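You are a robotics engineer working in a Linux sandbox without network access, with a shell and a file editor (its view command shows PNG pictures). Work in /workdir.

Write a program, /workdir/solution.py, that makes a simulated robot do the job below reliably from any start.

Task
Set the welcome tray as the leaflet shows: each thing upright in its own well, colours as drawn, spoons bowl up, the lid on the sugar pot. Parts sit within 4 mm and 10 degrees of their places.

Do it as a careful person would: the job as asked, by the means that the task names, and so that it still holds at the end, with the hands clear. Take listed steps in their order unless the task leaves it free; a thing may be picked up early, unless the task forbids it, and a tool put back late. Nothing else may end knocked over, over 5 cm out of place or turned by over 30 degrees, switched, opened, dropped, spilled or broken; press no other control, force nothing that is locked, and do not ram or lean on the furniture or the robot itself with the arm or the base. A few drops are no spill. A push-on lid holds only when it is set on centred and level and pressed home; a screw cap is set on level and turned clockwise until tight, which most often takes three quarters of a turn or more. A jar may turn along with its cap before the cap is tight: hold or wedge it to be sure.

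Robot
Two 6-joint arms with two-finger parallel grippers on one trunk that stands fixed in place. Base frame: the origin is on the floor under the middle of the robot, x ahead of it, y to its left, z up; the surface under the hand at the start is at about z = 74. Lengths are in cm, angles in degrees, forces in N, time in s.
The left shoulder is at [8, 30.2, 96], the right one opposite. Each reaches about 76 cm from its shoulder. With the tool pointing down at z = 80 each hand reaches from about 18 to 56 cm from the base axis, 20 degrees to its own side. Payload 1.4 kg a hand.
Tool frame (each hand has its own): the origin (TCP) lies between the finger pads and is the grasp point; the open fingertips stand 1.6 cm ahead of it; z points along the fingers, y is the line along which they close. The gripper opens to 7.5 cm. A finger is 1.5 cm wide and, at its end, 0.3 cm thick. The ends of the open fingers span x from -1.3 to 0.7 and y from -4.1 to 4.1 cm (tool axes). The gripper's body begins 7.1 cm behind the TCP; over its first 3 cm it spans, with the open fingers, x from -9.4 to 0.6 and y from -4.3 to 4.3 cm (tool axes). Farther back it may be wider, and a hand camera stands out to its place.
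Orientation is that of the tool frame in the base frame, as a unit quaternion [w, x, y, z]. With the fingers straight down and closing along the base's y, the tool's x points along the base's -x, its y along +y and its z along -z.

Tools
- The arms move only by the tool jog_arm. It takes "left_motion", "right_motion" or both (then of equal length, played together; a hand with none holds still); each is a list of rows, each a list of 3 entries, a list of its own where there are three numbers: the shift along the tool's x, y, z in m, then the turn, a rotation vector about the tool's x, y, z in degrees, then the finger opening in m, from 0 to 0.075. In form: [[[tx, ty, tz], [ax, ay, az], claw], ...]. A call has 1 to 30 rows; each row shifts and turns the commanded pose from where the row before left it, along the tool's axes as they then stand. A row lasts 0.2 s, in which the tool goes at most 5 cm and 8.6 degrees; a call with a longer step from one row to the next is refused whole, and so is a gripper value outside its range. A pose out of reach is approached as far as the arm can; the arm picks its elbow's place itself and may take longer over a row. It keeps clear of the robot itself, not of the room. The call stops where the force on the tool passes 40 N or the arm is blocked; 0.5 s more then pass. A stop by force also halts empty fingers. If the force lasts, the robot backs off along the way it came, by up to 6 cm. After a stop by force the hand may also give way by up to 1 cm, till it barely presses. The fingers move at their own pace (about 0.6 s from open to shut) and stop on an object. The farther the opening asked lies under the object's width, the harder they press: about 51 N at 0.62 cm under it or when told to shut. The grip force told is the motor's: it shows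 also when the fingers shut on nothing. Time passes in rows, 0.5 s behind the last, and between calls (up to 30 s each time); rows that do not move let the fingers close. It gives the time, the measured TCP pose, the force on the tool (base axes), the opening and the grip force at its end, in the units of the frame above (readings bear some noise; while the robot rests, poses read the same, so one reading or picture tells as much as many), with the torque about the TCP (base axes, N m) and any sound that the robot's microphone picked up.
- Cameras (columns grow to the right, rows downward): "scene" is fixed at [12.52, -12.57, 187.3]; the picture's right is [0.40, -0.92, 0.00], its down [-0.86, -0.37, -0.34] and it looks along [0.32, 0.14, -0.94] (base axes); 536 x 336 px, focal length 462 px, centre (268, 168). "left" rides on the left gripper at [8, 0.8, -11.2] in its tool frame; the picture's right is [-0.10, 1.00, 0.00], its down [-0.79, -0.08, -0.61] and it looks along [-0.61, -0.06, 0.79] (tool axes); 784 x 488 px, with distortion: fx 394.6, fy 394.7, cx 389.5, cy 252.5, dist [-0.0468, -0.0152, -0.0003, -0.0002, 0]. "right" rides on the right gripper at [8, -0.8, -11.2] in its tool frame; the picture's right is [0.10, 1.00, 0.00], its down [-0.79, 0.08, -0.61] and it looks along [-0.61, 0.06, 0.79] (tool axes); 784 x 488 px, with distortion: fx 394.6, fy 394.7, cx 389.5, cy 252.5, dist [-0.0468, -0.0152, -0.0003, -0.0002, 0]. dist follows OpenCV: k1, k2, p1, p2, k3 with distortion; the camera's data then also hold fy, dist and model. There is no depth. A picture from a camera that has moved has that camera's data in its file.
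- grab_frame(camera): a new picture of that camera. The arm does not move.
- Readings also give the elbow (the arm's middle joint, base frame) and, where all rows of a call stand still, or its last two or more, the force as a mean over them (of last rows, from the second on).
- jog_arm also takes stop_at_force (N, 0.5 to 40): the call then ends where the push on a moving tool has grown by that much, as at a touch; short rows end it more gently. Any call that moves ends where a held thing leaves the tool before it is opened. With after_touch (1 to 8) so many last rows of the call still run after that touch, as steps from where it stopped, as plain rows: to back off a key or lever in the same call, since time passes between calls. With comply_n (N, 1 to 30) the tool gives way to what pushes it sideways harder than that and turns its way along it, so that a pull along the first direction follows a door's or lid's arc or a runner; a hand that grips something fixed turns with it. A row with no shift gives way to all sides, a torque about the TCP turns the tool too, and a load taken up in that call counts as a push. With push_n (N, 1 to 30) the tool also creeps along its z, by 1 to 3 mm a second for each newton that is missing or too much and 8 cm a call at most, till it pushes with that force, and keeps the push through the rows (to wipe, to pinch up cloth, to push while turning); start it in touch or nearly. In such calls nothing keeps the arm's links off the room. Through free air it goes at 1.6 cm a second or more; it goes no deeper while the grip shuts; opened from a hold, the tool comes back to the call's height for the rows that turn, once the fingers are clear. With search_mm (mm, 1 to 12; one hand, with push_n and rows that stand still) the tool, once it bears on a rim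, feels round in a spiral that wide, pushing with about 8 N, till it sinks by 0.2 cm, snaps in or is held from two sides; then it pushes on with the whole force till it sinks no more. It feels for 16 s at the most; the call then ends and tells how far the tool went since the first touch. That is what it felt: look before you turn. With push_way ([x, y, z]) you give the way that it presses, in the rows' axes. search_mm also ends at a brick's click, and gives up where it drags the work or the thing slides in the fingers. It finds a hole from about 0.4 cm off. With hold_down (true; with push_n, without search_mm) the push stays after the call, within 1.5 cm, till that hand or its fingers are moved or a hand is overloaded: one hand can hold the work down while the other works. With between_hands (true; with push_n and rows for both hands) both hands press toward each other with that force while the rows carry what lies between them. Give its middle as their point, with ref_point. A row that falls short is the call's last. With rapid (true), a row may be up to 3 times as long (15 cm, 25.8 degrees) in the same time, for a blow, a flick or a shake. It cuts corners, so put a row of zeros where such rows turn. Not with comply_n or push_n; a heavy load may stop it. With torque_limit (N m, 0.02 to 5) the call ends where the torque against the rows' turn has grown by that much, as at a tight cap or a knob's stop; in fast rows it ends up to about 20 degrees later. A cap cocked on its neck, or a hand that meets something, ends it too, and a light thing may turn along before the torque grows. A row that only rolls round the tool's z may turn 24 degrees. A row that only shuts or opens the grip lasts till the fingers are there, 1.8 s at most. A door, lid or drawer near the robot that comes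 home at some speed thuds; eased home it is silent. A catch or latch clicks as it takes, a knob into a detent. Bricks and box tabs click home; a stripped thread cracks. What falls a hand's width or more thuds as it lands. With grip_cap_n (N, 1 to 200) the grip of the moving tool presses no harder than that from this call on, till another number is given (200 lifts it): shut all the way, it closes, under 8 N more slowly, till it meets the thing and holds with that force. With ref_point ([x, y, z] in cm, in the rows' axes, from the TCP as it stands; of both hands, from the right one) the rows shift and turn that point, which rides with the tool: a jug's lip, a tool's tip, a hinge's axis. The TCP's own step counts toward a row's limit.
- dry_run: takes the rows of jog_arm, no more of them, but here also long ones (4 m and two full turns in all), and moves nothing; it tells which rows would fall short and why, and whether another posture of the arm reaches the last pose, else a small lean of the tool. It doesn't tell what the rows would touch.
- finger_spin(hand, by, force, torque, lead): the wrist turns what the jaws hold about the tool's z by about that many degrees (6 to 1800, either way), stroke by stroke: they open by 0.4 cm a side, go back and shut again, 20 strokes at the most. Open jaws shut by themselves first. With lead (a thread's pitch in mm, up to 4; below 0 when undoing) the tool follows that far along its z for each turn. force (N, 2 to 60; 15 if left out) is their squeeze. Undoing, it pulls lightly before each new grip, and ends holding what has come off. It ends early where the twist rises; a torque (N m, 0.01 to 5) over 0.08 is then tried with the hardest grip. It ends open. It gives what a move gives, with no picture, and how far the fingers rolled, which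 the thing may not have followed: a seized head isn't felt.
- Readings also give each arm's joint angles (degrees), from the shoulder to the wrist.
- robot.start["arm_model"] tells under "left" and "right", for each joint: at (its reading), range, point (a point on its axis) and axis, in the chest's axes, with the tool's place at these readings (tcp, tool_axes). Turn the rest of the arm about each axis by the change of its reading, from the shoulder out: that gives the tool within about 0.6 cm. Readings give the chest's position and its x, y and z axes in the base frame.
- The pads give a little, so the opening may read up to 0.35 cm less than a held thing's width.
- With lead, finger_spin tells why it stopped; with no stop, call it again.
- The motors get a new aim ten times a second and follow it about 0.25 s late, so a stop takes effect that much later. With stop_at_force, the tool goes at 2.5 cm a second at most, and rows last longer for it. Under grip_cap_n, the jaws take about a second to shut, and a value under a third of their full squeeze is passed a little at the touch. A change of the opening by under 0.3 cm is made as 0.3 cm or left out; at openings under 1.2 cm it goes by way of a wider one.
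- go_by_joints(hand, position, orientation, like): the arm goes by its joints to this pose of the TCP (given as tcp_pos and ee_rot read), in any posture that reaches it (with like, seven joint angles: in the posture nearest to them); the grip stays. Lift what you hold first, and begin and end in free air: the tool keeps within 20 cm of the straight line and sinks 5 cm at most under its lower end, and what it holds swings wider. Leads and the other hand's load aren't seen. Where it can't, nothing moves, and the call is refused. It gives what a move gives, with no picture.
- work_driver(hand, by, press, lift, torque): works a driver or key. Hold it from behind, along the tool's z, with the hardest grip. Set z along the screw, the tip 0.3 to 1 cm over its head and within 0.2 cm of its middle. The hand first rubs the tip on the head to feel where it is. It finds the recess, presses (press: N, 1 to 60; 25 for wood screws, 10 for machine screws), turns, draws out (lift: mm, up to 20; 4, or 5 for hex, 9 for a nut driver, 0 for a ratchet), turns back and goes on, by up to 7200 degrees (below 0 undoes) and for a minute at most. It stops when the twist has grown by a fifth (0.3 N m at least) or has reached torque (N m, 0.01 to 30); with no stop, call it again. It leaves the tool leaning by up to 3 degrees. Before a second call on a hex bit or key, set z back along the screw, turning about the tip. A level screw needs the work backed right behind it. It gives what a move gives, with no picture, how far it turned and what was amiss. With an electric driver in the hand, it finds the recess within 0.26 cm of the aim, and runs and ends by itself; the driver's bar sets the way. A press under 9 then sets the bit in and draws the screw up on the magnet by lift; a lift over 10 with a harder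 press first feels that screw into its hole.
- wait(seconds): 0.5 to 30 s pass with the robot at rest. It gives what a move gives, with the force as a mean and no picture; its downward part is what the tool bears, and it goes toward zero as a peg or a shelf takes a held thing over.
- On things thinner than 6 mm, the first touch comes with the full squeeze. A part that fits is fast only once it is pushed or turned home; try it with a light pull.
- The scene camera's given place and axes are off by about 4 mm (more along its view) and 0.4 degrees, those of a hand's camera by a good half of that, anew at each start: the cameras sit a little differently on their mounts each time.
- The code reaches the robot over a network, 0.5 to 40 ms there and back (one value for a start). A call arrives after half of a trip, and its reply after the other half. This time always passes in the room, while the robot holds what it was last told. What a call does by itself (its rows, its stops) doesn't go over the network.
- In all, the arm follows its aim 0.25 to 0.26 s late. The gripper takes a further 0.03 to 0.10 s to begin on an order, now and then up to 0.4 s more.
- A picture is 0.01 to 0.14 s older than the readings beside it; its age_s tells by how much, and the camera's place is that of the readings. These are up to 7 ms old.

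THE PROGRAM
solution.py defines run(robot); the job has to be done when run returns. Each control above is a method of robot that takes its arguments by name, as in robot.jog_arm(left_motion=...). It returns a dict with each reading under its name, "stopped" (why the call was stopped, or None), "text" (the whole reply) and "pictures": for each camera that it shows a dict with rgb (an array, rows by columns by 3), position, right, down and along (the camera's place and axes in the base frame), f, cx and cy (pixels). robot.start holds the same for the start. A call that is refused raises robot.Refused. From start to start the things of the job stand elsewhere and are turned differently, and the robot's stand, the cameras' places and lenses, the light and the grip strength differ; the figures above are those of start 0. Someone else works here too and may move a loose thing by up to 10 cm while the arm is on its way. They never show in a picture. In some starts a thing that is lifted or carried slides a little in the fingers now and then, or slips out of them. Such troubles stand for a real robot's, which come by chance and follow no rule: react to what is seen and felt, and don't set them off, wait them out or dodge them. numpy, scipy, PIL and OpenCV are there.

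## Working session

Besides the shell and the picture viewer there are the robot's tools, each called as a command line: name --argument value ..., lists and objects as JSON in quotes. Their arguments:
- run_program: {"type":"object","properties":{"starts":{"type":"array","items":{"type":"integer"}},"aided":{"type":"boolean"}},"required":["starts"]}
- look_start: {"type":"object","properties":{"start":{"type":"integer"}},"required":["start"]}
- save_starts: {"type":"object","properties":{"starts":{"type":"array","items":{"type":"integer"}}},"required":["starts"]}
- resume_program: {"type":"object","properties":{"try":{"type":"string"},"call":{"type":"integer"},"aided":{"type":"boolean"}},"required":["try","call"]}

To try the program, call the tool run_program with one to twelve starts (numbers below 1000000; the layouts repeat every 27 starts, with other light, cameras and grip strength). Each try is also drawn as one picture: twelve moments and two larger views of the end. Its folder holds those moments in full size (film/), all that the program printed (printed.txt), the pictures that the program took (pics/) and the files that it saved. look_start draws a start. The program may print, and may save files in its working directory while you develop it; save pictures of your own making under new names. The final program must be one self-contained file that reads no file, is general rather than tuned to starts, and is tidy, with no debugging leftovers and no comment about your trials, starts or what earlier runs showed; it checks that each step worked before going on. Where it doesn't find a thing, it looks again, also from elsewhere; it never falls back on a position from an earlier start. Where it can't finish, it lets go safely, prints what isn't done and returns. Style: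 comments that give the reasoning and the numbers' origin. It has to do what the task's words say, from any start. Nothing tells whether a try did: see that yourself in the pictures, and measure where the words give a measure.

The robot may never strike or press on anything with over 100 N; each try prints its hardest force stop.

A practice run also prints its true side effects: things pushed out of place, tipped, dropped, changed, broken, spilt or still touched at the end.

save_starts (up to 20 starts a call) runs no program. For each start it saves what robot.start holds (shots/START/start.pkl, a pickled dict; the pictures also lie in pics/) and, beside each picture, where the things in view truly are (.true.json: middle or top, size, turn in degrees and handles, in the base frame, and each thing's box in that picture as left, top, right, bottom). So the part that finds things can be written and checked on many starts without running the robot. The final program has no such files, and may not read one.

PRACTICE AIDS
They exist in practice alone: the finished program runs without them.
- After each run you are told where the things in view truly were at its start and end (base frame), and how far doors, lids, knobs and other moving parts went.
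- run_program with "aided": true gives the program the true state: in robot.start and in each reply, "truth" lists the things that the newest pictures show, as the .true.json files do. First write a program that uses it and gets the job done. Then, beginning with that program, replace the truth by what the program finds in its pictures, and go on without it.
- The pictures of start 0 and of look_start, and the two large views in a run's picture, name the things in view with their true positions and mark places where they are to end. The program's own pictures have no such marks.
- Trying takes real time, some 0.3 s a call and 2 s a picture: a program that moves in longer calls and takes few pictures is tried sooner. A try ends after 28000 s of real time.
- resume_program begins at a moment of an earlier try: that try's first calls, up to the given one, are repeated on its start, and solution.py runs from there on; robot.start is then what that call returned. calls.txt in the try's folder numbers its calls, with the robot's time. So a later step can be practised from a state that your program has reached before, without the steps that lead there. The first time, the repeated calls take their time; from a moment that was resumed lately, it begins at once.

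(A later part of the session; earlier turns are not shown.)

```bash
cd /workdir; ls; ls src dev; wc -l src/*; cat src/10_geometry.py src/20_world.py
```

```text
data
dev
mont.py
pics
runs
shots
solution.py
src
start0
dev:
__pycache__
b2.py
ba.pkl
ba.py
build.py
c1.py
c2.py
c3.py
c4.py
c5.py
c6.py
cache.py
cam0.py
cr.py
crops.py
d1.py
e1.py
e2.py
ed.py
f1.py
f2.py
few.py
kin0.py
l1.py
l2.py
l3.py
l4.py
mk.py
mk2.py
old_survey.py
ortho.py
ov.py
ovx.py
pl.py
prog.py
r_servo.py
r_survey.py
rec.py
rp.py
s1.py
sm.py
spy.py
sv.py
t1.py
t2.py
t3.py
t4.py
t5.py
tr.py
tx.py
vz.py
xk.py

src:
10_geometry.py
20_world.py
22_colours.py
25_kinds.py
30_camera.py
40_things.py
50_arm.py
55_plan.py
60_job.py
   195 src/10_geometry.py
   179 src/20_world.py
    80 src/22_colours.py
    97 src/25_kinds.py
   238 src/30_camera.py
   316 src/40_things.py
   350 src/50_arm.py
   220 src/55_plan.py
   514 src/60_job.py
  2189 total
"""Sets the welcome tray as its leaflet shows.

The tray is the measuring standard: its wells have a known layout, so every picture that shows
some of it tells where the hand's camera truly is.  These sightings calibrate each arm while it
works.  Things are found by colour and measured by fitting their outlines.  A planner chooses a
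grip that suits both the place where a thing stands and its well; where there is none (the thing
lies on its side, or only the other arm reaches the well) it sets the thing down on the mat first.

Lengths are in cm and angles in degrees.  Poses are 4 x 4 matrices in the tray's frame: origin
under the tray's middle, axes and heights as in the base frame.  A small displacement is six
numbers: a shift, then a rotation vector about the pose's own origin, both along the tray's axes.
"""
import copy
import functools
import itertools

import cv2
import numpy as np
from scipy.spatial import ConvexHull
from scipy.spatial.transform import Rotation

X, Y, Z = np.eye(3)


class Trouble(Exception):
    """A step did not work; the caller looks again and tries anew."""


# ---------------------------------------------------------------------------------- geometry

def turn(axis, angle):
    """Pose (or array of poses) that turns about a unit axis."""
    a = np.radians(np.asarray(angle, float))[..., None, None]
    k = np.zeros((4, 4))
    k[:3, :3] = skew(axis)
    return np.eye(4) + np.sin(a) * k + (1 - np.cos(a)) * (k @ k)


def shift(x=0.0, y=0.0, z=0.0):
    """Pose (or array of poses) that only shifts."""
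    p = np.stack(np.broadcast_arrays(x, y, z), -1)
    m = np.tile(np.eye(4), p.shape[:-1] + (1, 1))
    m[..., :3, 3] = p
    return m


def skew(v):
    return np.array([[0, -v[2], v[1]], [v[2], 0, -v[0]], [-v[1], v[0], 0.0]])


def inv(m):
    return np.linalg.inv(m)


def apply(m, points):
    return points @ np.swapaxes(m[..., :3, :3], -1, -2) + (m[..., None, :3, 3] if m.ndim > 2 else m[:3, 3])


def unit(v):
    return v / (np.linalg.norm(v, axis=-1, keepdims=True) + 1e-12)


def angle_between(a, b):
    return np.degrees(np.arccos(np.clip((unit(a) * unit(b)).sum(-1), -1, 1)))


def nudge(m, step):
    """The pose after a small displacement."""
    out = np.eye(4)
    out[:3, :3] = cv2.Rodrigues(np.radians(step[3:]))[0] @ m[:3, :3]
    out[:3, 3] = m[:3, 3] + step[:3]
    return out


def between(a, b):
    """The displacement that leads from pose a to pose b."""
    spin = Rotation.from_matrix(b[:3, :3] @ a[:3, :3].T).as_rotvec(degrees=True)
    return np.r_[b[:3, 3] - a[:3, 3], spin]


def lever(arm):
    """Maps a displacement about one point to the same displacement about a point `arm` from it."""
    m = np.eye(6)
    m[:3, 3:] = -skew(arm) * np.radians(1)
    return m


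def spread(cm, degrees):
    """Covariance of a displacement; each argument is one number or one per axis."""
    return np.diag(np.r_[np.broadcast_to(cm, 3), np.broadcast_to(degrees, 3)] ** 2.0)


def grid(*axes):
    """All combinations of the given values, one row each."""
    return np.stack([a.ravel() for a in np.meshgrid(*axes, indexing="ij")], -1).astype(float)


class Solid:
    """A convex body, given by its corners."""

    def __init__(self, corners, colour=None):
        self.corners = np.asarray(corners, float)
        self.hull = ConvexHull(self.corners)
        self.planes = np.unique(self.hull.equations.round(5), axis=0)
        self.colour = colour

    def depth(self, points):
        """How far points lie inside; outside, it is no less than minus their distance."""
        return -(points @ self.planes[:, :3].T + self.planes[:, 3]).max(-1)

    def hides(self, pose, eye, points, grow=0.0):
        """Which points lie behind this body, seen from the eye."""
        back = inv(pose)
        eye, rays = apply(back, eye), (points - eye) @ back[:3, :3].T
        slope = rays @ self.planes[:, :3].T
        room = grow - self.planes[:, :3] @ eye - self.planes[:, 3]
        with np.errstate(divide="ignore", invalid="ignore"):
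            reach = room / slope
        enter = np.where(slope < 0, reach, 0).max(1)
        leave = np.where(slope >= 0, reach, 1).min(1)
        return (enter < leave) & (enter < 1)


def block(x, y, z, colour=None):
    return Solid(grid(x, y, z), colour)


def lathe(profile, colour=None):
    """A round body from (radius, height) pairs; 32 sides stay within 0.15 mm of a circle."""
    a = np.linspace(0, 2 * np.pi, 32, endpoint=False)
    return Solid(np.vstack([np.c_[r * np.cos(a), r * np.sin(a), np.full(32, z)] for r, z in profile]), colour)


# -------------------------------------------------------------------------------- kinematics
# Link lengths and ranges are those of robot.start["arm_model"].  The joints are counted here
# the same way for both arms: swing (to the left), shoulder, elbow, wrist pitch, wrist side
# swing (to the left) and roll; with all of them at zero the tool points straight ahead.

SIDE = {"left": 1, "right": -1}
UPPER_ARM, FOREARM, ELBOW_OFFSET, WRIST, HAND, CRANK = 26.4, 24.5, 6.0, 7.4, 16.63, 4.4
REACH = UPPER_ARM + np.hypot(FOREARM, ELBOW_OFFSET)
# The elbow is kept 12 degrees from straight (which is at -76): there the arm cannot be steered.
JOINT_LOW = np.array([-125.0, -85, -64, -88, -85, -118])
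JOINT_HIGH = np.array([125.0, 116, 84, 88, 85, 118])
TOOL_AT_ZERO = shift(HAND, 0, -CRANK) @ turn(Y, 90)


def forward(q):
    """Frames of the six joints and the tool, in the frame of the arm's foot."""
    q = np.moveaxis(np.asarray(q, float), -1, 0)
    frames = [turn(Z, q[0])]
    for offset, axis, angle in (((2, 0, 0), Y, q[1]), ((0, 0, UPPER_ARM), Y, q[2]),
                                ((FOREARM, 0, ELBOW_OFFSET), Y, q[3]), ((WRIST, 0, 0), Z, q[4]),
                                ((0, 0, 0), X, q[5])):
        frames.append(frames[-1] @ shift(*offset) @ turn(axis, angle))
    return frames + [frames[-1] @ TOOL_AT_ZERO]


def bend_arm(out, up):
    """Shoulder and elbow angles that bring the wrist so far out and up; NaN beyond reach."""
    lower = REACH - UPPER_ARM
    with np.errstate(invalid="ignore"):
        bend = np.arccos((out ** 2 + up ** 2 - UPPER_ARM ** 2 - lower ** 2) / (2 * UPPER_ARM * lower))
    shoulder = np.arctan2(out, up) - np.arctan2(lower * np.sin(bend), UPPER_ARM + lower * np.cos(bend))
    return np.degrees(shoulder), np.degrees(bend + np.arctan2(ELBOW_OFFSET, FOREARM)) - 90


def inverse(tool):
    """Joint angles for tool poses in the frame of the arm's foot; NaN beyond reach."""
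    x, z = tool[..., :3, 0], tool[..., :3, 2]
    w = tool[..., :3, 3] - HAND * z - CRANK * x
    swing = np.arctan2(w[..., 1], w[..., 0])
    out = np.stack([np.cos(swing), np.sin(swing), 0 * swing], -1)
    pitch = np.arctan2(-z[..., 2], (z * out).sum(-1))
    side = np.arcsin(np.clip((z * np.cross(Z, out)).sum(-1), -1, 1))
    shoulder, elbow = bend_arm((w * out).sum(-1) - 2 - WRIST * np.cos(pitch), w[..., 2] + WRIST * np.sin(pitch))
    unrolled = -np.sin(pitch)[..., None] * out - np.cos(pitch)[..., None] * Z
    roll = np.arctan2((x * np.cross(z, unrolled)).sum(-1), (x * unrolled).sum(-1))
    swing, pitch, side, roll = np.degrees([swing, pitch, side, roll])
    return np.stack([swing, shoulder, elbow, pitch - shoulder - elbow, side, roll], -1)


def to_column(q):
    """Joint angles as swing, wrist out, wrist up, tool pitch, side swing, roll: good for paths."""
    q = np.moveaxis(np.asarray(q, float), -1, 0)
    a, b = np.radians(q[1]), np.radians(q[1] + q[2])
    out = UPPER_ARM * np.sin(a) + FOREARM * np.cos(b) + ELBOW_OFFSET * np.sin(b)
    up = UPPER_ARM * np.cos(a) - FOREARM * np.sin(b) + ELBOW_OFFSET * np.cos(b)
    return np.stack([q[0], out, up, q[1] + q[2] + q[3], q[4], q[5]], -1)


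def from_column(c):
    c = np.moveaxis(np.asarray(c, float), -1, 0)
    shoulder, elbow = bend_arm(c[1], c[2])
    return np.stack([c[0], shoulder, elbow, c[3] - shoulder - elbow, c[4], c[5]], -1)


# ------------------------------------------------------------------------- the fixed furniture
# All of it is measured from pictures, in the tray's frame.

TABLE_Z, MAT_Z, TRAY_Z, RACK_Z = 74.0, 75.2, 77.4, 77.2
TRAY = ((-11.3, 11.3), (-18.0, 18.0))
MAT = ((-21.1, 11.0), (-42.9, 42.9))
RACK = ((7.4, 11.0), (-42.0, -20.5))
TABLE = ((-25.5, 14.0), (-57.0, 57.0))               # the part of it where things may lie
FURNITURE = [block(*TRAY, (MAT_Z, TRAY_Z)), block(*MAT, (TABLE_Z, MAT_Z)), block(*RACK, (MAT_Z, RACK_Z))]
CLOTHS = ((14.0, 40.0), (-60.0, -2.0), 79.5)         # the duster and the shirts behind the mat
LEAFLET = np.array([0.866, 0.0, -0.5, 25.3])         # it leans back by 30 degrees and stands behind this plane
LEAFLET_SPAN = (-3.0, 48.0)
PLATFORM = ((-9.0, 15.6), (-42.0, 42.0), 85.2)       # the arms' common foot plate, in the base frame

# The wells in the leaflet's order: x, y, depth, then the radius, or half the length along x and along y.
WELLS = {
    "blue tea": (6.05, 14.2, 1.6, 1.2, 2.4), "green tea": (6.05, 8.4, 1.6, 1.2, 2.4), "yellow tea": (6.05, 2.6, 1.6, 1.2, 2.4),
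    "shortbread 1": (6.05, -3.6, 1.6, 0.9, 1.6), "shortbread 2": (6.05, -8.0, 1.6, 0.9, 1.6), "milk": (6.05, -14.2, 1.6, 2.2),
    "card": (10.25, 2.0, 0.9, 0.16, 4.6),
    "red jam": (-0.75, 14.2, 1.4, 2.1), "orange jam": (-0.75, 8.0, 1.4, 2.1), "purple jam": (-0.75, 1.8, 1.4, 2.1),
    "pot": (-0.15, -5.4, 1.2, 2.7), "spoon 1": (-0.55, -11.4, 1.8, 0.2, 0.48), "spoon 2": (-0.55, -15.4, 1.8, 0.2, 0.48),
    "gold capsule 1": (-7.55, 15.2, 1.2, 1.63), "teal capsule 1": (-7.55, 10.2, 1.2, 1.63),
    "gold capsule 2": (-7.55, 5.2, 1.2, 1.63), "teal capsule 2": (-7.55, 0.2, 1.2, 1.63),
    "cup 1": (-7.35, -5.8, 1.2, 2.92), "cup 2": (-7.35, -14.0, 1.2, 2.92),
}
# The rack's slots, in which the spoons and the card stand at first.
SLOTS = {"spoon 3": (9.27, -22.75, 1.6, 0.2, 0.48), "spoon 4": (9.27, -27.55, 1.6, 0.2, 0.48), "card 2": (9.07, -36.75, 1.6, 0.16, 4.6)}
STEPS = [step for well in WELLS for step in ((well, "lid") if well == "pot" else (well,))]

# Where a thing stands when it is seated, and how deep below the rim.  The cups' handles point to
# the robot.  The lid's plug reaches 0.7 cm into the pot, which is 4 cm high.
SEATS = {name: (shift(x, y, rim - depth) @ turn(Z, 180 * ("cup" in name)), depth)
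         for holes, rim in ((WELLS, TRAY_Z), (SLOTS, RACK_Z)) for name, (x, y, depth, *_) in holes.items()}
SEATS["lid"] = (SEATS["pot"][0] @ shift(z=4.0 - 0.7), 0.7)


def sort_of(seat):
    return seat.rstrip(" 1234")


def inside(points, area, margin=0.0):
    (x0, x1), (y0, y1) = area[:2]
    x, y = points[..., 0], points[..., 1]
    return (x > x0 - margin) & (x < x1 + margin) & (y > y0 - margin) & (y < y1 + margin)


def height_maps():
    """The furniture's height for each millimetre of the table: with the holes closed, and open.

    The holes are made 2.5 mm wider all round, so that a roughly known thing still sinks in.
    """
    xs, ys = (np.arange(low + 0.05, high, 0.1) for low, high in TABLE)
    points = grid(xs, ys).reshape(len(xs), len(ys), 2)
    tops = np.select([inside(points, TRAY), inside(points, RACK), inside(points, MAT)], [TRAY_Z, RACK_Z, MAT_Z], TABLE_Z)
    floors = tops.copy()
    for x, y, depth, *size in [*WELLS.values(), *SLOTS.values()]:
        off = abs(points - (x, y))
        floors[((off - size).max(-1) if len(size) == 2 else np.linalg.norm(off, axis=-1) - size[0]) < 0.25] -= depth
    return tops, floors


TOPS, FLOORS = height_maps()


def ground_height(points, heights=FLOORS):
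    i, j = (np.clip((points[..., k] - TABLE[k][0]) * 10, 0, heights.shape[k] - 1).astype(int) for k in (0, 1))
    return heights[i, j]


def landmark_edges():
    """Points on the wells' rims and the furniture's outlines.

    A row holds the point, the outward direction, how the colour changes going inward, and when
    the point is on the outline: 0 always, 1 if its side faces the camera, -1 if it faces away.
    """
    # A change of hue alone is not mistaken for the edge of a shadow.
    darker, redder = unit(np.array([[-1.0, -1, -1], [1, -0.2, -0.8]]))
    rows = []

    def sides(xs, ys, heights, changes, pitch):
        corners = np.array([(xs[0], ys[0]), (xs[0], ys[1]), (xs[1], ys[1]), (xs[1], ys[0]), (xs[0], ys[0])])
        for a, b, outward, change in zip(corners, corners[1:], (-X, Y, X, -Y), changes):
            count = int(np.ceil(np.linalg.norm(b - a) / pitch))
            for t, (z, when) in itertools.product((np.arange(count) + 0.5) / count, heights):
                if change is not None:
                    rows.append(np.r_[a + (b - a) * t, z, outward, change, when])

    for x, y, _, *size in WELLS.values():
        if len(size) == 1:
            for a in np.linspace(0, 2 * np.pi, 28, endpoint=False):
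                outward = np.array([np.cos(a), np.sin(a), 0])
                rows.append(np.r_[(x, y, TRAY_Z) + size[0] * outward, outward, darker, 0])
        else:
            sides((x - size[0], x + size[0]), (y - size[1], y + size[1]), [(TRAY_Z, 0)], [darker] * 4, 0.6)
    sides(*TRAY, [(TRAY_Z, -1), (MAT_Z + 0.15, 1)], [redder, redder, darker, redder], 0.8)      # its shadow hides the foot
    sides(*MAT, [(MAT_Z, -1), (TABLE_Z, 1)], [-redder] * 4, 1.0)
    sides(*RACK, [(RACK_Z, -1), (MAT_Z + 0.15, 1)], [redder, redder, None, None], 1.0)
    return np.array(rows)


LANDMARKS = landmark_edges()


# ------------------------------------------------------------------------------------ the hand
# A finger as the cameras show it: at each z of the tool, the x of its back edge and its
# thickness.  Its front edge is straight.

FINGER = np.array([(1.6, -0.4, 0.3), (0.0, -1.75, 0.5), (-1.45, -2.7, 0.7), (-3.2, -3.8, 1.45), (-4.4, -6.3, 2.1),
                   (-5.0, -9.6, 2.4), (-6.5, -9.6, 2.7)])
FINGER_FRONT = 0.7
FULLY_OPEN = 7.5
# Its silhouette in its own hand's camera: x, distance from the pad's face, z.
FINGER_OUTLINE = np.array([(-3.76, 0, -3.2), (-1.72, 0, 0.02), (-0.46, 0, 1.4), (0.6, 0, 1.42), (0.6, 0.28, 1.42),
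                           (0.75, 0.66, -1.45), (0.75, 1.56, -3.6)])


def finger_pieces(width):
    """The corners of convex pieces that make up both fingers."""
    return [np.array([(x, side * (width / 2 + y), z) for z, back, thick in FINGER[k:k + 2]
                      for x in (back, FINGER_FRONT) for y in (0, thick)])
            for side in (1, -1) for k in range(len(FINGER) - 1)]


def shut_hand():
    """Balls (x, y, z, radius, finger) that cover the hand: points on the fingers, larger ones behind."""
    balls = []
    for z in (1.6, 0.8, 0.0, -0.7, -1.45, -2.3, -3.2, -4.4, -5.0):
        back, thick = (np.interp(-z, -FINGER[:, 0], FINGER[:, k]) for k in (1, 2))
        for x in np.linspace(back, FINGER_FRONT, int(np.ceil((FINGER_FRONT - back) / 1.7)) + 1):
            balls += [(x, side * y, z, 0, side) for side in (1, -1) for y in (0, thick)]
    balls += [(x, y, -7.5, 1.2, 0) for x in (-8.6, -6, -3, -0.4) for y in (-3.6, -1.2, 1.2, 3.6)]      # slide rail
    balls += [(-8.3, 0, -9.6, 1.9, 0)] + [(-CRANK, 0, z, 3.0, 0) for z in (-11, -14, -17)]            # motors
    balls += [(x, 0, -12, 0.9, 0) for x in (0, 1.5, 3, 4.5, 6)]                                        # camera rod
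    balls += [(8.3, y, -12, 1.8, 0) for y in (-0.8, 0.8)]                                              # camera
    return np.array(balls, float)


SHUT_HAND = shut_hand()


def hand_balls(width):
    """The hand's balls (x, y, z, radius) at an opening, or at each of an array of openings."""
    return SHUT_HAND[:, :4] + np.asarray(width)[..., None, None] / 2 * SHUT_HAND[:, 4:] * (0, 1, 0, 0)


class Obstacles:
    """The room as upright prisms with rounded corners, so that straight up is always free."""

    def __init__(self, prisms):
        """A prism is x, y, heading, half length, half width, rounding radius, top."""
        self.prisms = np.array(prisms, float).reshape(-1, 7)

    def distance(self, points):
        """From each point to the nearest prism or the leaflet, up to 5 cm; negative inside."""
        flat = points.reshape(-1, 3).astype(np.float32)
        near = np.maximum(-(flat @ LEAFLET[:3] + LEAFLET[3]),
                          np.maximum(LEAFLET_SPAN[0] - flat[:, 1], flat[:, 1] - LEAFLET_SPAN[1]))
        near = np.minimum(near, flat[:, 2] - TABLE_Z)
        for x, y, heading, a, b, radius, top in self.prisms.tolist():
            size = np.hypot(a, b) + radius + 5
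            i = np.nonzero((flat[:, 2] < top + 5) & (abs(flat[:, 0] - x) < size) & (abs(flat[:, 1] - y) < size))[0]
            dx, dy, dz = (flat[i] - np.float32([x, y, top])).T
            c, s = np.cos(np.radians(heading)), np.sin(np.radians(heading))
            u, v = abs(c * dx + s * dy) - a, abs(c * dy - s * dx) - b
            side = np.hypot(np.maximum(u, 0), np.maximum(v, 0)) + np.minimum(np.maximum(u, v), 0) - radius
            gap = np.hypot(np.maximum(side, 0), np.maximum(dz, 0)) + np.minimum(np.maximum(side, dz), 0)
            near[i] = np.minimum(near[i], gap)
        return np.minimum(near, 5).reshape(points.shape[:-1])

    def clearance(self, poses, balls):
        """The least room (up to 2 cm or more) around balls that ride on each of the poses."""
        return (self.distance(apply(poses, balls[..., :3])) - balls[..., 3]).min(-1)


def prism(xs, ys, top, frame=np.eye(4)):
    x, y, _ = apply(frame, np.array([np.mean(xs), np.mean(ys), 0]))
    return (x, y, np.degrees(np.arctan2(frame[1, 0], frame[0, 0])), np.ptp(xs) / 2, np.ptp(ys) / 2, 0, top)
```

```bash
cd /workdir; cat src/55_plan.py
```

```text
# ------------------------------------------------------------------------------------ planning

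# The tool's angle from a thing's axis; when it is positive, the camera's side is the lower one.
# Only -35 and 55 to 62 clear the table both while a thing lies and once it stands.
LEANS = (-150, -120, -90, -60, -35, -28, -15, 0, 12, 24, 36, 46, 55, 62, 75, 90, 120, 150)
GRIP = [("tool", float, (4, 4)), ("width", float), ("span", float), ("cost", float)]
PAD = np.array([-0.2, 0, 0.6])   # the middle of the part of the pads that grips
TAKE, RELEASE = 1.0, 0.6         # by how much the fingers have to open beyond a thing's width, at least


def grips(headings, width, heights, leans=LEANS, asides=(0,), depths=(PAD[2],), span=None, cost=0.0):
    """Tool poses in a thing's frame; of each list of places the first is the best.

    The pads hold the thing `width` apart, at the tool's z `depths`; on the way they pass its `span`.
    """
    return np.array([(shift(z=height) @ turn(Z, heading) @ shift(aside) @ turn(Y, 180 - lean) @ shift(-PAD[0], 0, -depth),
                      width, span or width, cost + 0.6 * i + 0.5 * abs(aside) + k)
                     for heading, lean, aside, (i, height), (k, depth)
                     in itertools.product(headings, leans, asides, enumerate(heights), enumerate(depths))], GRIP)


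def carton_grips(depth, width, heights):
    return np.r_[grips([0], width, heights, depths=(0.6, 1.1)),
                 grips([90], depth, heights, asides=(0, width / 4, -width / 4))]


GRIPS = {
    **{name: carton_grips(2.2, 4.6, (4.6, 5.4, 3.4)) for name in KINDS if "tea" in name},
    "shortbread": carton_grips(1.6, 3.0, (5.6, 6.5, 4.0)),
    "milk": np.r_[grips([0], 4.2, (4.9, 4.0)), grips([0], 2.85, [8.55], cost=3)],
    "card": grips([90, 270], 0.2, (9.0, 8.0), asides=(0, 3, -3), span=1.0),
    **{name: grips([0], 4.0, (3.3, 3.8, 2.5)) for name in KINDS if "jam" in name},
    "pot": grips([0], 5.2, (3.0, 3.4)),
    "lid": grips([0], 1.3, [2.3], depths=[1.05]),
    "spoon": grips([0, 180], 2.1, [9.0]),
    **{name: grips([0], 3.4, (2.7, 2.2, 1.7), depths=(0.6, 1.1), span=3.6) for name in KINDS if "capsule" in name},
    "cup": grips(np.arange(0, 360, 15), 5.7, (4.4, 3.4)),
}


def way_up(tools, up=Z):
    """The steepest direction in which the fingers can leave a thing."""
    closing = tools[..., :3, 1]
    return unit(up - closing * (closing @ up)[..., None])


@functools.lru_cache(maxsize=None)
def usable_grips(name, up):
    """Which grips the open hand can take from above, if `up` is that direction in the thing's frame."""
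    kind, tools, up = KINDS[name], GRIPS[name]["tool"], unit(np.array(up))
    usable = (tools[:, :3, 2] @ up < -0.2) & (abs(tools[:, :3, 1] @ up) < 0.45)
    balls = hand_balls(GRIPS[name]["span"][usable] + TAKE)
    centres, way = apply(tools[usable], balls[..., :3]), way_up(tools[usable], up)
    depth = np.full(centres.shape[:2], -np.inf)
    for height in (0, 0.7, 1.5, 2.5, 4, 6, 8):
        points = centres + height * way[:, None]
        near = np.linalg.norm(points - kind.middle, axis=-1) < kind.size + balls[..., 3] + 0.3
        for solid in kind.solids:
            depth[near] = np.maximum(depth[near], solid.depth(points[near]))
    usable[usable] = (depth + balls[..., 3]).max(1, initial=-1) < -0.15
    return usable


def equivalents(kind, poses):
    """The poses spun about the thing's own axis in all ways that look the same."""
    return (poses[..., None, :, :] @ turn(Z, np.linspace(0, 360, kind.symmetry or 24, endpoint=False))).reshape(-1, 4, 4)


def leaning(seat):
    """The card's poses in a slot, with their costs, as far as the slot's play of 1.2 mm allows.

    It is held by its faces, so only leaning it toward the robot lengthens the arm's reach.
    """
    pose, depth = SEATS[seat]
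    return [(pose @ shift(z=depth / 2) @ turn(Y, -angle) @ shift(z=-depth / 2), angle / 2)
            for angle in np.linspace(0, np.degrees(0.12 / depth), 4)]


def on_free_spots(kind, attitudes, room):
    """The attitudes set down on the freest spots of the mat."""
    points = grid(*[np.arange(low + 2.5, high - 2.4, 1.0) for low, high in MAT], [85.0])
    walls = Obstacles([(*p[:6], 100) for p in room.prisms if p[6] > MAT_Z])
    merit = walls.distance(points) - 0.002 * abs(points[:, 1]) + 0.002 * points[:, 0]
    places = []
    for _ in range(20 if attitudes else 0):
        spot = points[merit.argmax()]
        merit[np.linalg.norm(points - spot, axis=1) < 6] = -np.inf
        poses = lowered(kind, shift(*spot) @ np.array(attitudes) @ shift(*-kind.middle))
        plans = apply(poses, kind.bumpers) * (1, 1, 0) + (0, 0, 85)
        places += list(poses[(walls.distance(plans).min(1) > 0.9) & inside(plans, MAT, -0.5).all(1)])
    return places


def headings(pose):
    """A pose's attitude, turned about the vertical in steps of 30 degrees."""
    return list(turn(Z, np.arange(0, 360, 30)) @ shift(*-pose[:3, 3]) @ pose)


def resting_places(thing, room):
    """Where a thing may wait for another grip: upright if it can stand, and lying if it lies."""
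    kind = thing.kind
    attitudes = headings(np.eye(4))[:12 // (kind.symmetry or 12) * kind.stands]
    if thing.pose[2, 2] < 0.7:
        attitudes += headings(levelled(kind, thing.pose)[0] if thing.pose[2, 2] > -0.7 else kind.rests[1])
    return on_free_spots(kind, attitudes, room)


def rate(arm, tools, openings, room, fussy, margin=1.0):
    """Joint angles and costs of tool poses; `fussy` weighs the lean, which spoils the camera's view.

    A pose needs 1.5 degrees to the joints' stops and 1.7 mm of room, times the `margin`.
    """
    joints = arm.solve(tools)
    slack = arm.slack(joints)
    i = np.nonzero(slack > 1.5 * margin)[0]
    lifted = tools[i].copy()
    lifted[:, :3, 3] += 3 * way_up(lifted)
    slack[i] = np.minimum(slack[i], arm.slack(arm.solve(lifted)) + 1)
    i = np.nonzero(slack > 1.5 * margin)[0]
    cost = np.full(len(tools), np.inf)
    for part in np.array_split(i, 1 + len(i) // 3000):
        gap = np.minimum(room.clearance(tools[part], hand_balls(openings[part])), 1.5)
        lean = np.degrees(np.arctan2(-tools[part, 2, 0], -tools[part, 2, 2]))
        awkward = fussy[part] * (np.maximum(abs(lean - 10) - 15, 0) / 12) ** 2 + 8 * tools[part, 2, 1] ** 2
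        cost[part] = np.where(gap > 0.17 * margin, 1.2 / np.maximum(gap, 0.1) - 0.8 + 12 / (slack[part] + 1) + awkward, np.inf)
    return joints, cost


class Plan:
    """The cheapest chain of moves that brings a thing to one of its goals.

    A place is a set of equivalent poses: where the thing is, its goal, or a resting place.  The
    table lists which arm can hold it at which pose with which grip; a move joins two rows that
    share arm and grip.
    """
    START, GOAL = 0, 1
    MOVE = 10.0                   # the cost of one more move, against that of tight or awkward ones
    ROW = [("arm", int), ("pose", int), ("grip", int), ("joints", float, 6), ("cost", float)]

    def __init__(self, thing, goals, seat, arms, room, tried):
        """The `goals` are poses, in that `seat` if any; rows like those already `tried` cost more."""
        self.thing, self.arms, self.room, self.tried, self.grips = thing, arms, room, tried, GRIPS[thing.name]
        self.seats = {self.START: thing.seat, self.GOAL: seat}
        places = [[(thing.pose, 0.0)], [(pose, 0.0) for pose in goals]] + [[(pose, 0.0)] for pose in resting_places(thing, room)]
        for k, name in self.seats.items():
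            if name and thing.name == "card":
                places[k] = leaning(name)
        entries = [(same, k, price) for k, place in enumerate(places) for pose, price in place
                   for same in equivalents(thing.kind, pose)]
        self.poses, self.place, self.price = (np.array(column) for column in zip(*entries))
        self.fussy = np.where(self.place == self.GOAL, 1.0, 0.6)
        self.table = self.rows(self.place <= self.GOAL)
        self.searched = False
        self.solve()

    def rows(self, which):
        usable = np.zeros((len(self.poses), len(self.grips)), bool)
        for k in np.nonzero(which)[0]:
            usable[k] = usable_grips(self.thing.name, tuple((self.poses[k, 2, :3] * 25).round() + 0.0))
        pose, grip = np.nonzero(usable)
        tools = self.poses[pose] @ self.grips["tool"][grip]
        openings = self.grips["span"][grip] + np.where(self.place[pose] == self.GOAL, RELEASE, TAKE)
        tables = []
        for k, arm in enumerate(self.arms):
            joints, cost = rate(arm, tools, openings, self.room, self.fussy[pose])
            table = np.zeros(len(pose), self.ROW)
            table["arm"], table["pose"], table["grip"] = k, pose, grip
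            table["joints"], table["cost"] = joints, cost + self.price[pose]
            tables.append(table[np.isfinite(cost)])
        table = np.concatenate(tables)
        for row in self.tried:
            table["cost"][self.like(table, row)] += 6
        return table

    @staticmethod
    def like(table, row):
        return (table["arm"] == row["arm"]) & (abs(table["joints"] - row["joints"]).max(1, initial=0) < 8)

    def solve(self):
        """Finds the cost to go from each place; resting places count only if there's no easy direct move."""
        t = self.table
        place = self.place[t["pose"]]
        self.to_go = np.full(self.place.max() + 1, np.inf)
        self.to_go[self.GOAL] = 0
        for _ in range(5):
            self.arrive = np.where(place == self.START, np.inf, t["cost"] + self.to_go[place])
            finish = np.full((len(self.arms), len(self.grips)), np.inf)
            np.minimum.at(finish, (t["arm"], t["grip"]), self.arrive)
            self.leave = self.MOVE + t["cost"] + self.grips["cost"][t["grip"]] + finish[t["arm"], t["grip"]]
            np.minimum.at(self.to_go, place, self.leave)
        self.cost = self.to_go[self.START]
        if self.cost > 2 * self.MOVE + 2 and not self.searched:
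            self.searched = True
            self.table = np.r_[t, self.rows(self.place > self.GOAL)]
            self.solve()

    def first_move(self):
        """The table's rows for taking the thing and for setting it down."""
        t = self.table
        take = t[np.where(self.place[t["pose"]] == self.START, self.leave, np.inf).argmin()]
        return take, t[np.where((t["arm"] == take["arm"]) & (t["grip"] == take["grip"]), self.arrive, np.inf).argmin()]

    def forbid(self, row):
        """Strikes out a row that proved impossible, and all with nearly the same posture."""
        self.table = self.table[~self.like(self.table, row)]
        self.solve()

    def targets(self, arm, opening, room):
        """Where to set the thing down as it really lies in the hand: pose, joint angles and place, best first."""
        # Setting it down anywhere, or back where it was, or however it hangs, is better than letting it fall.
        anyhow = on_free_spots(self.thing.kind, headings(arm.tool @ arm.hold), room)
        poses, place = np.array([*self.poses, *anyhow]), np.r_[self.place, np.full(len(anyhow), -1)]
        price = np.r_[self.price + np.minimum(self.to_go, 100)[self.place] + 100 * (self.place == self.START), np.full(len(anyhow), 1000)]
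        tools = poses @ inv(arm.hold)
        joints, cost = rate(arm, tools, np.full(len(tools), opening), room, np.r_[self.fussy, np.zeros(len(anyhow))], 0.1)
        cost += price
        cost[(tools[:, 2, 2] > -0.1) | (abs(tools[:, 2, 1]) > 0.45)] = np.inf
        return [(poses[k], joints[k], place[k]) for k in np.argsort(cost)[:np.isfinite(cost).sum()]]
```

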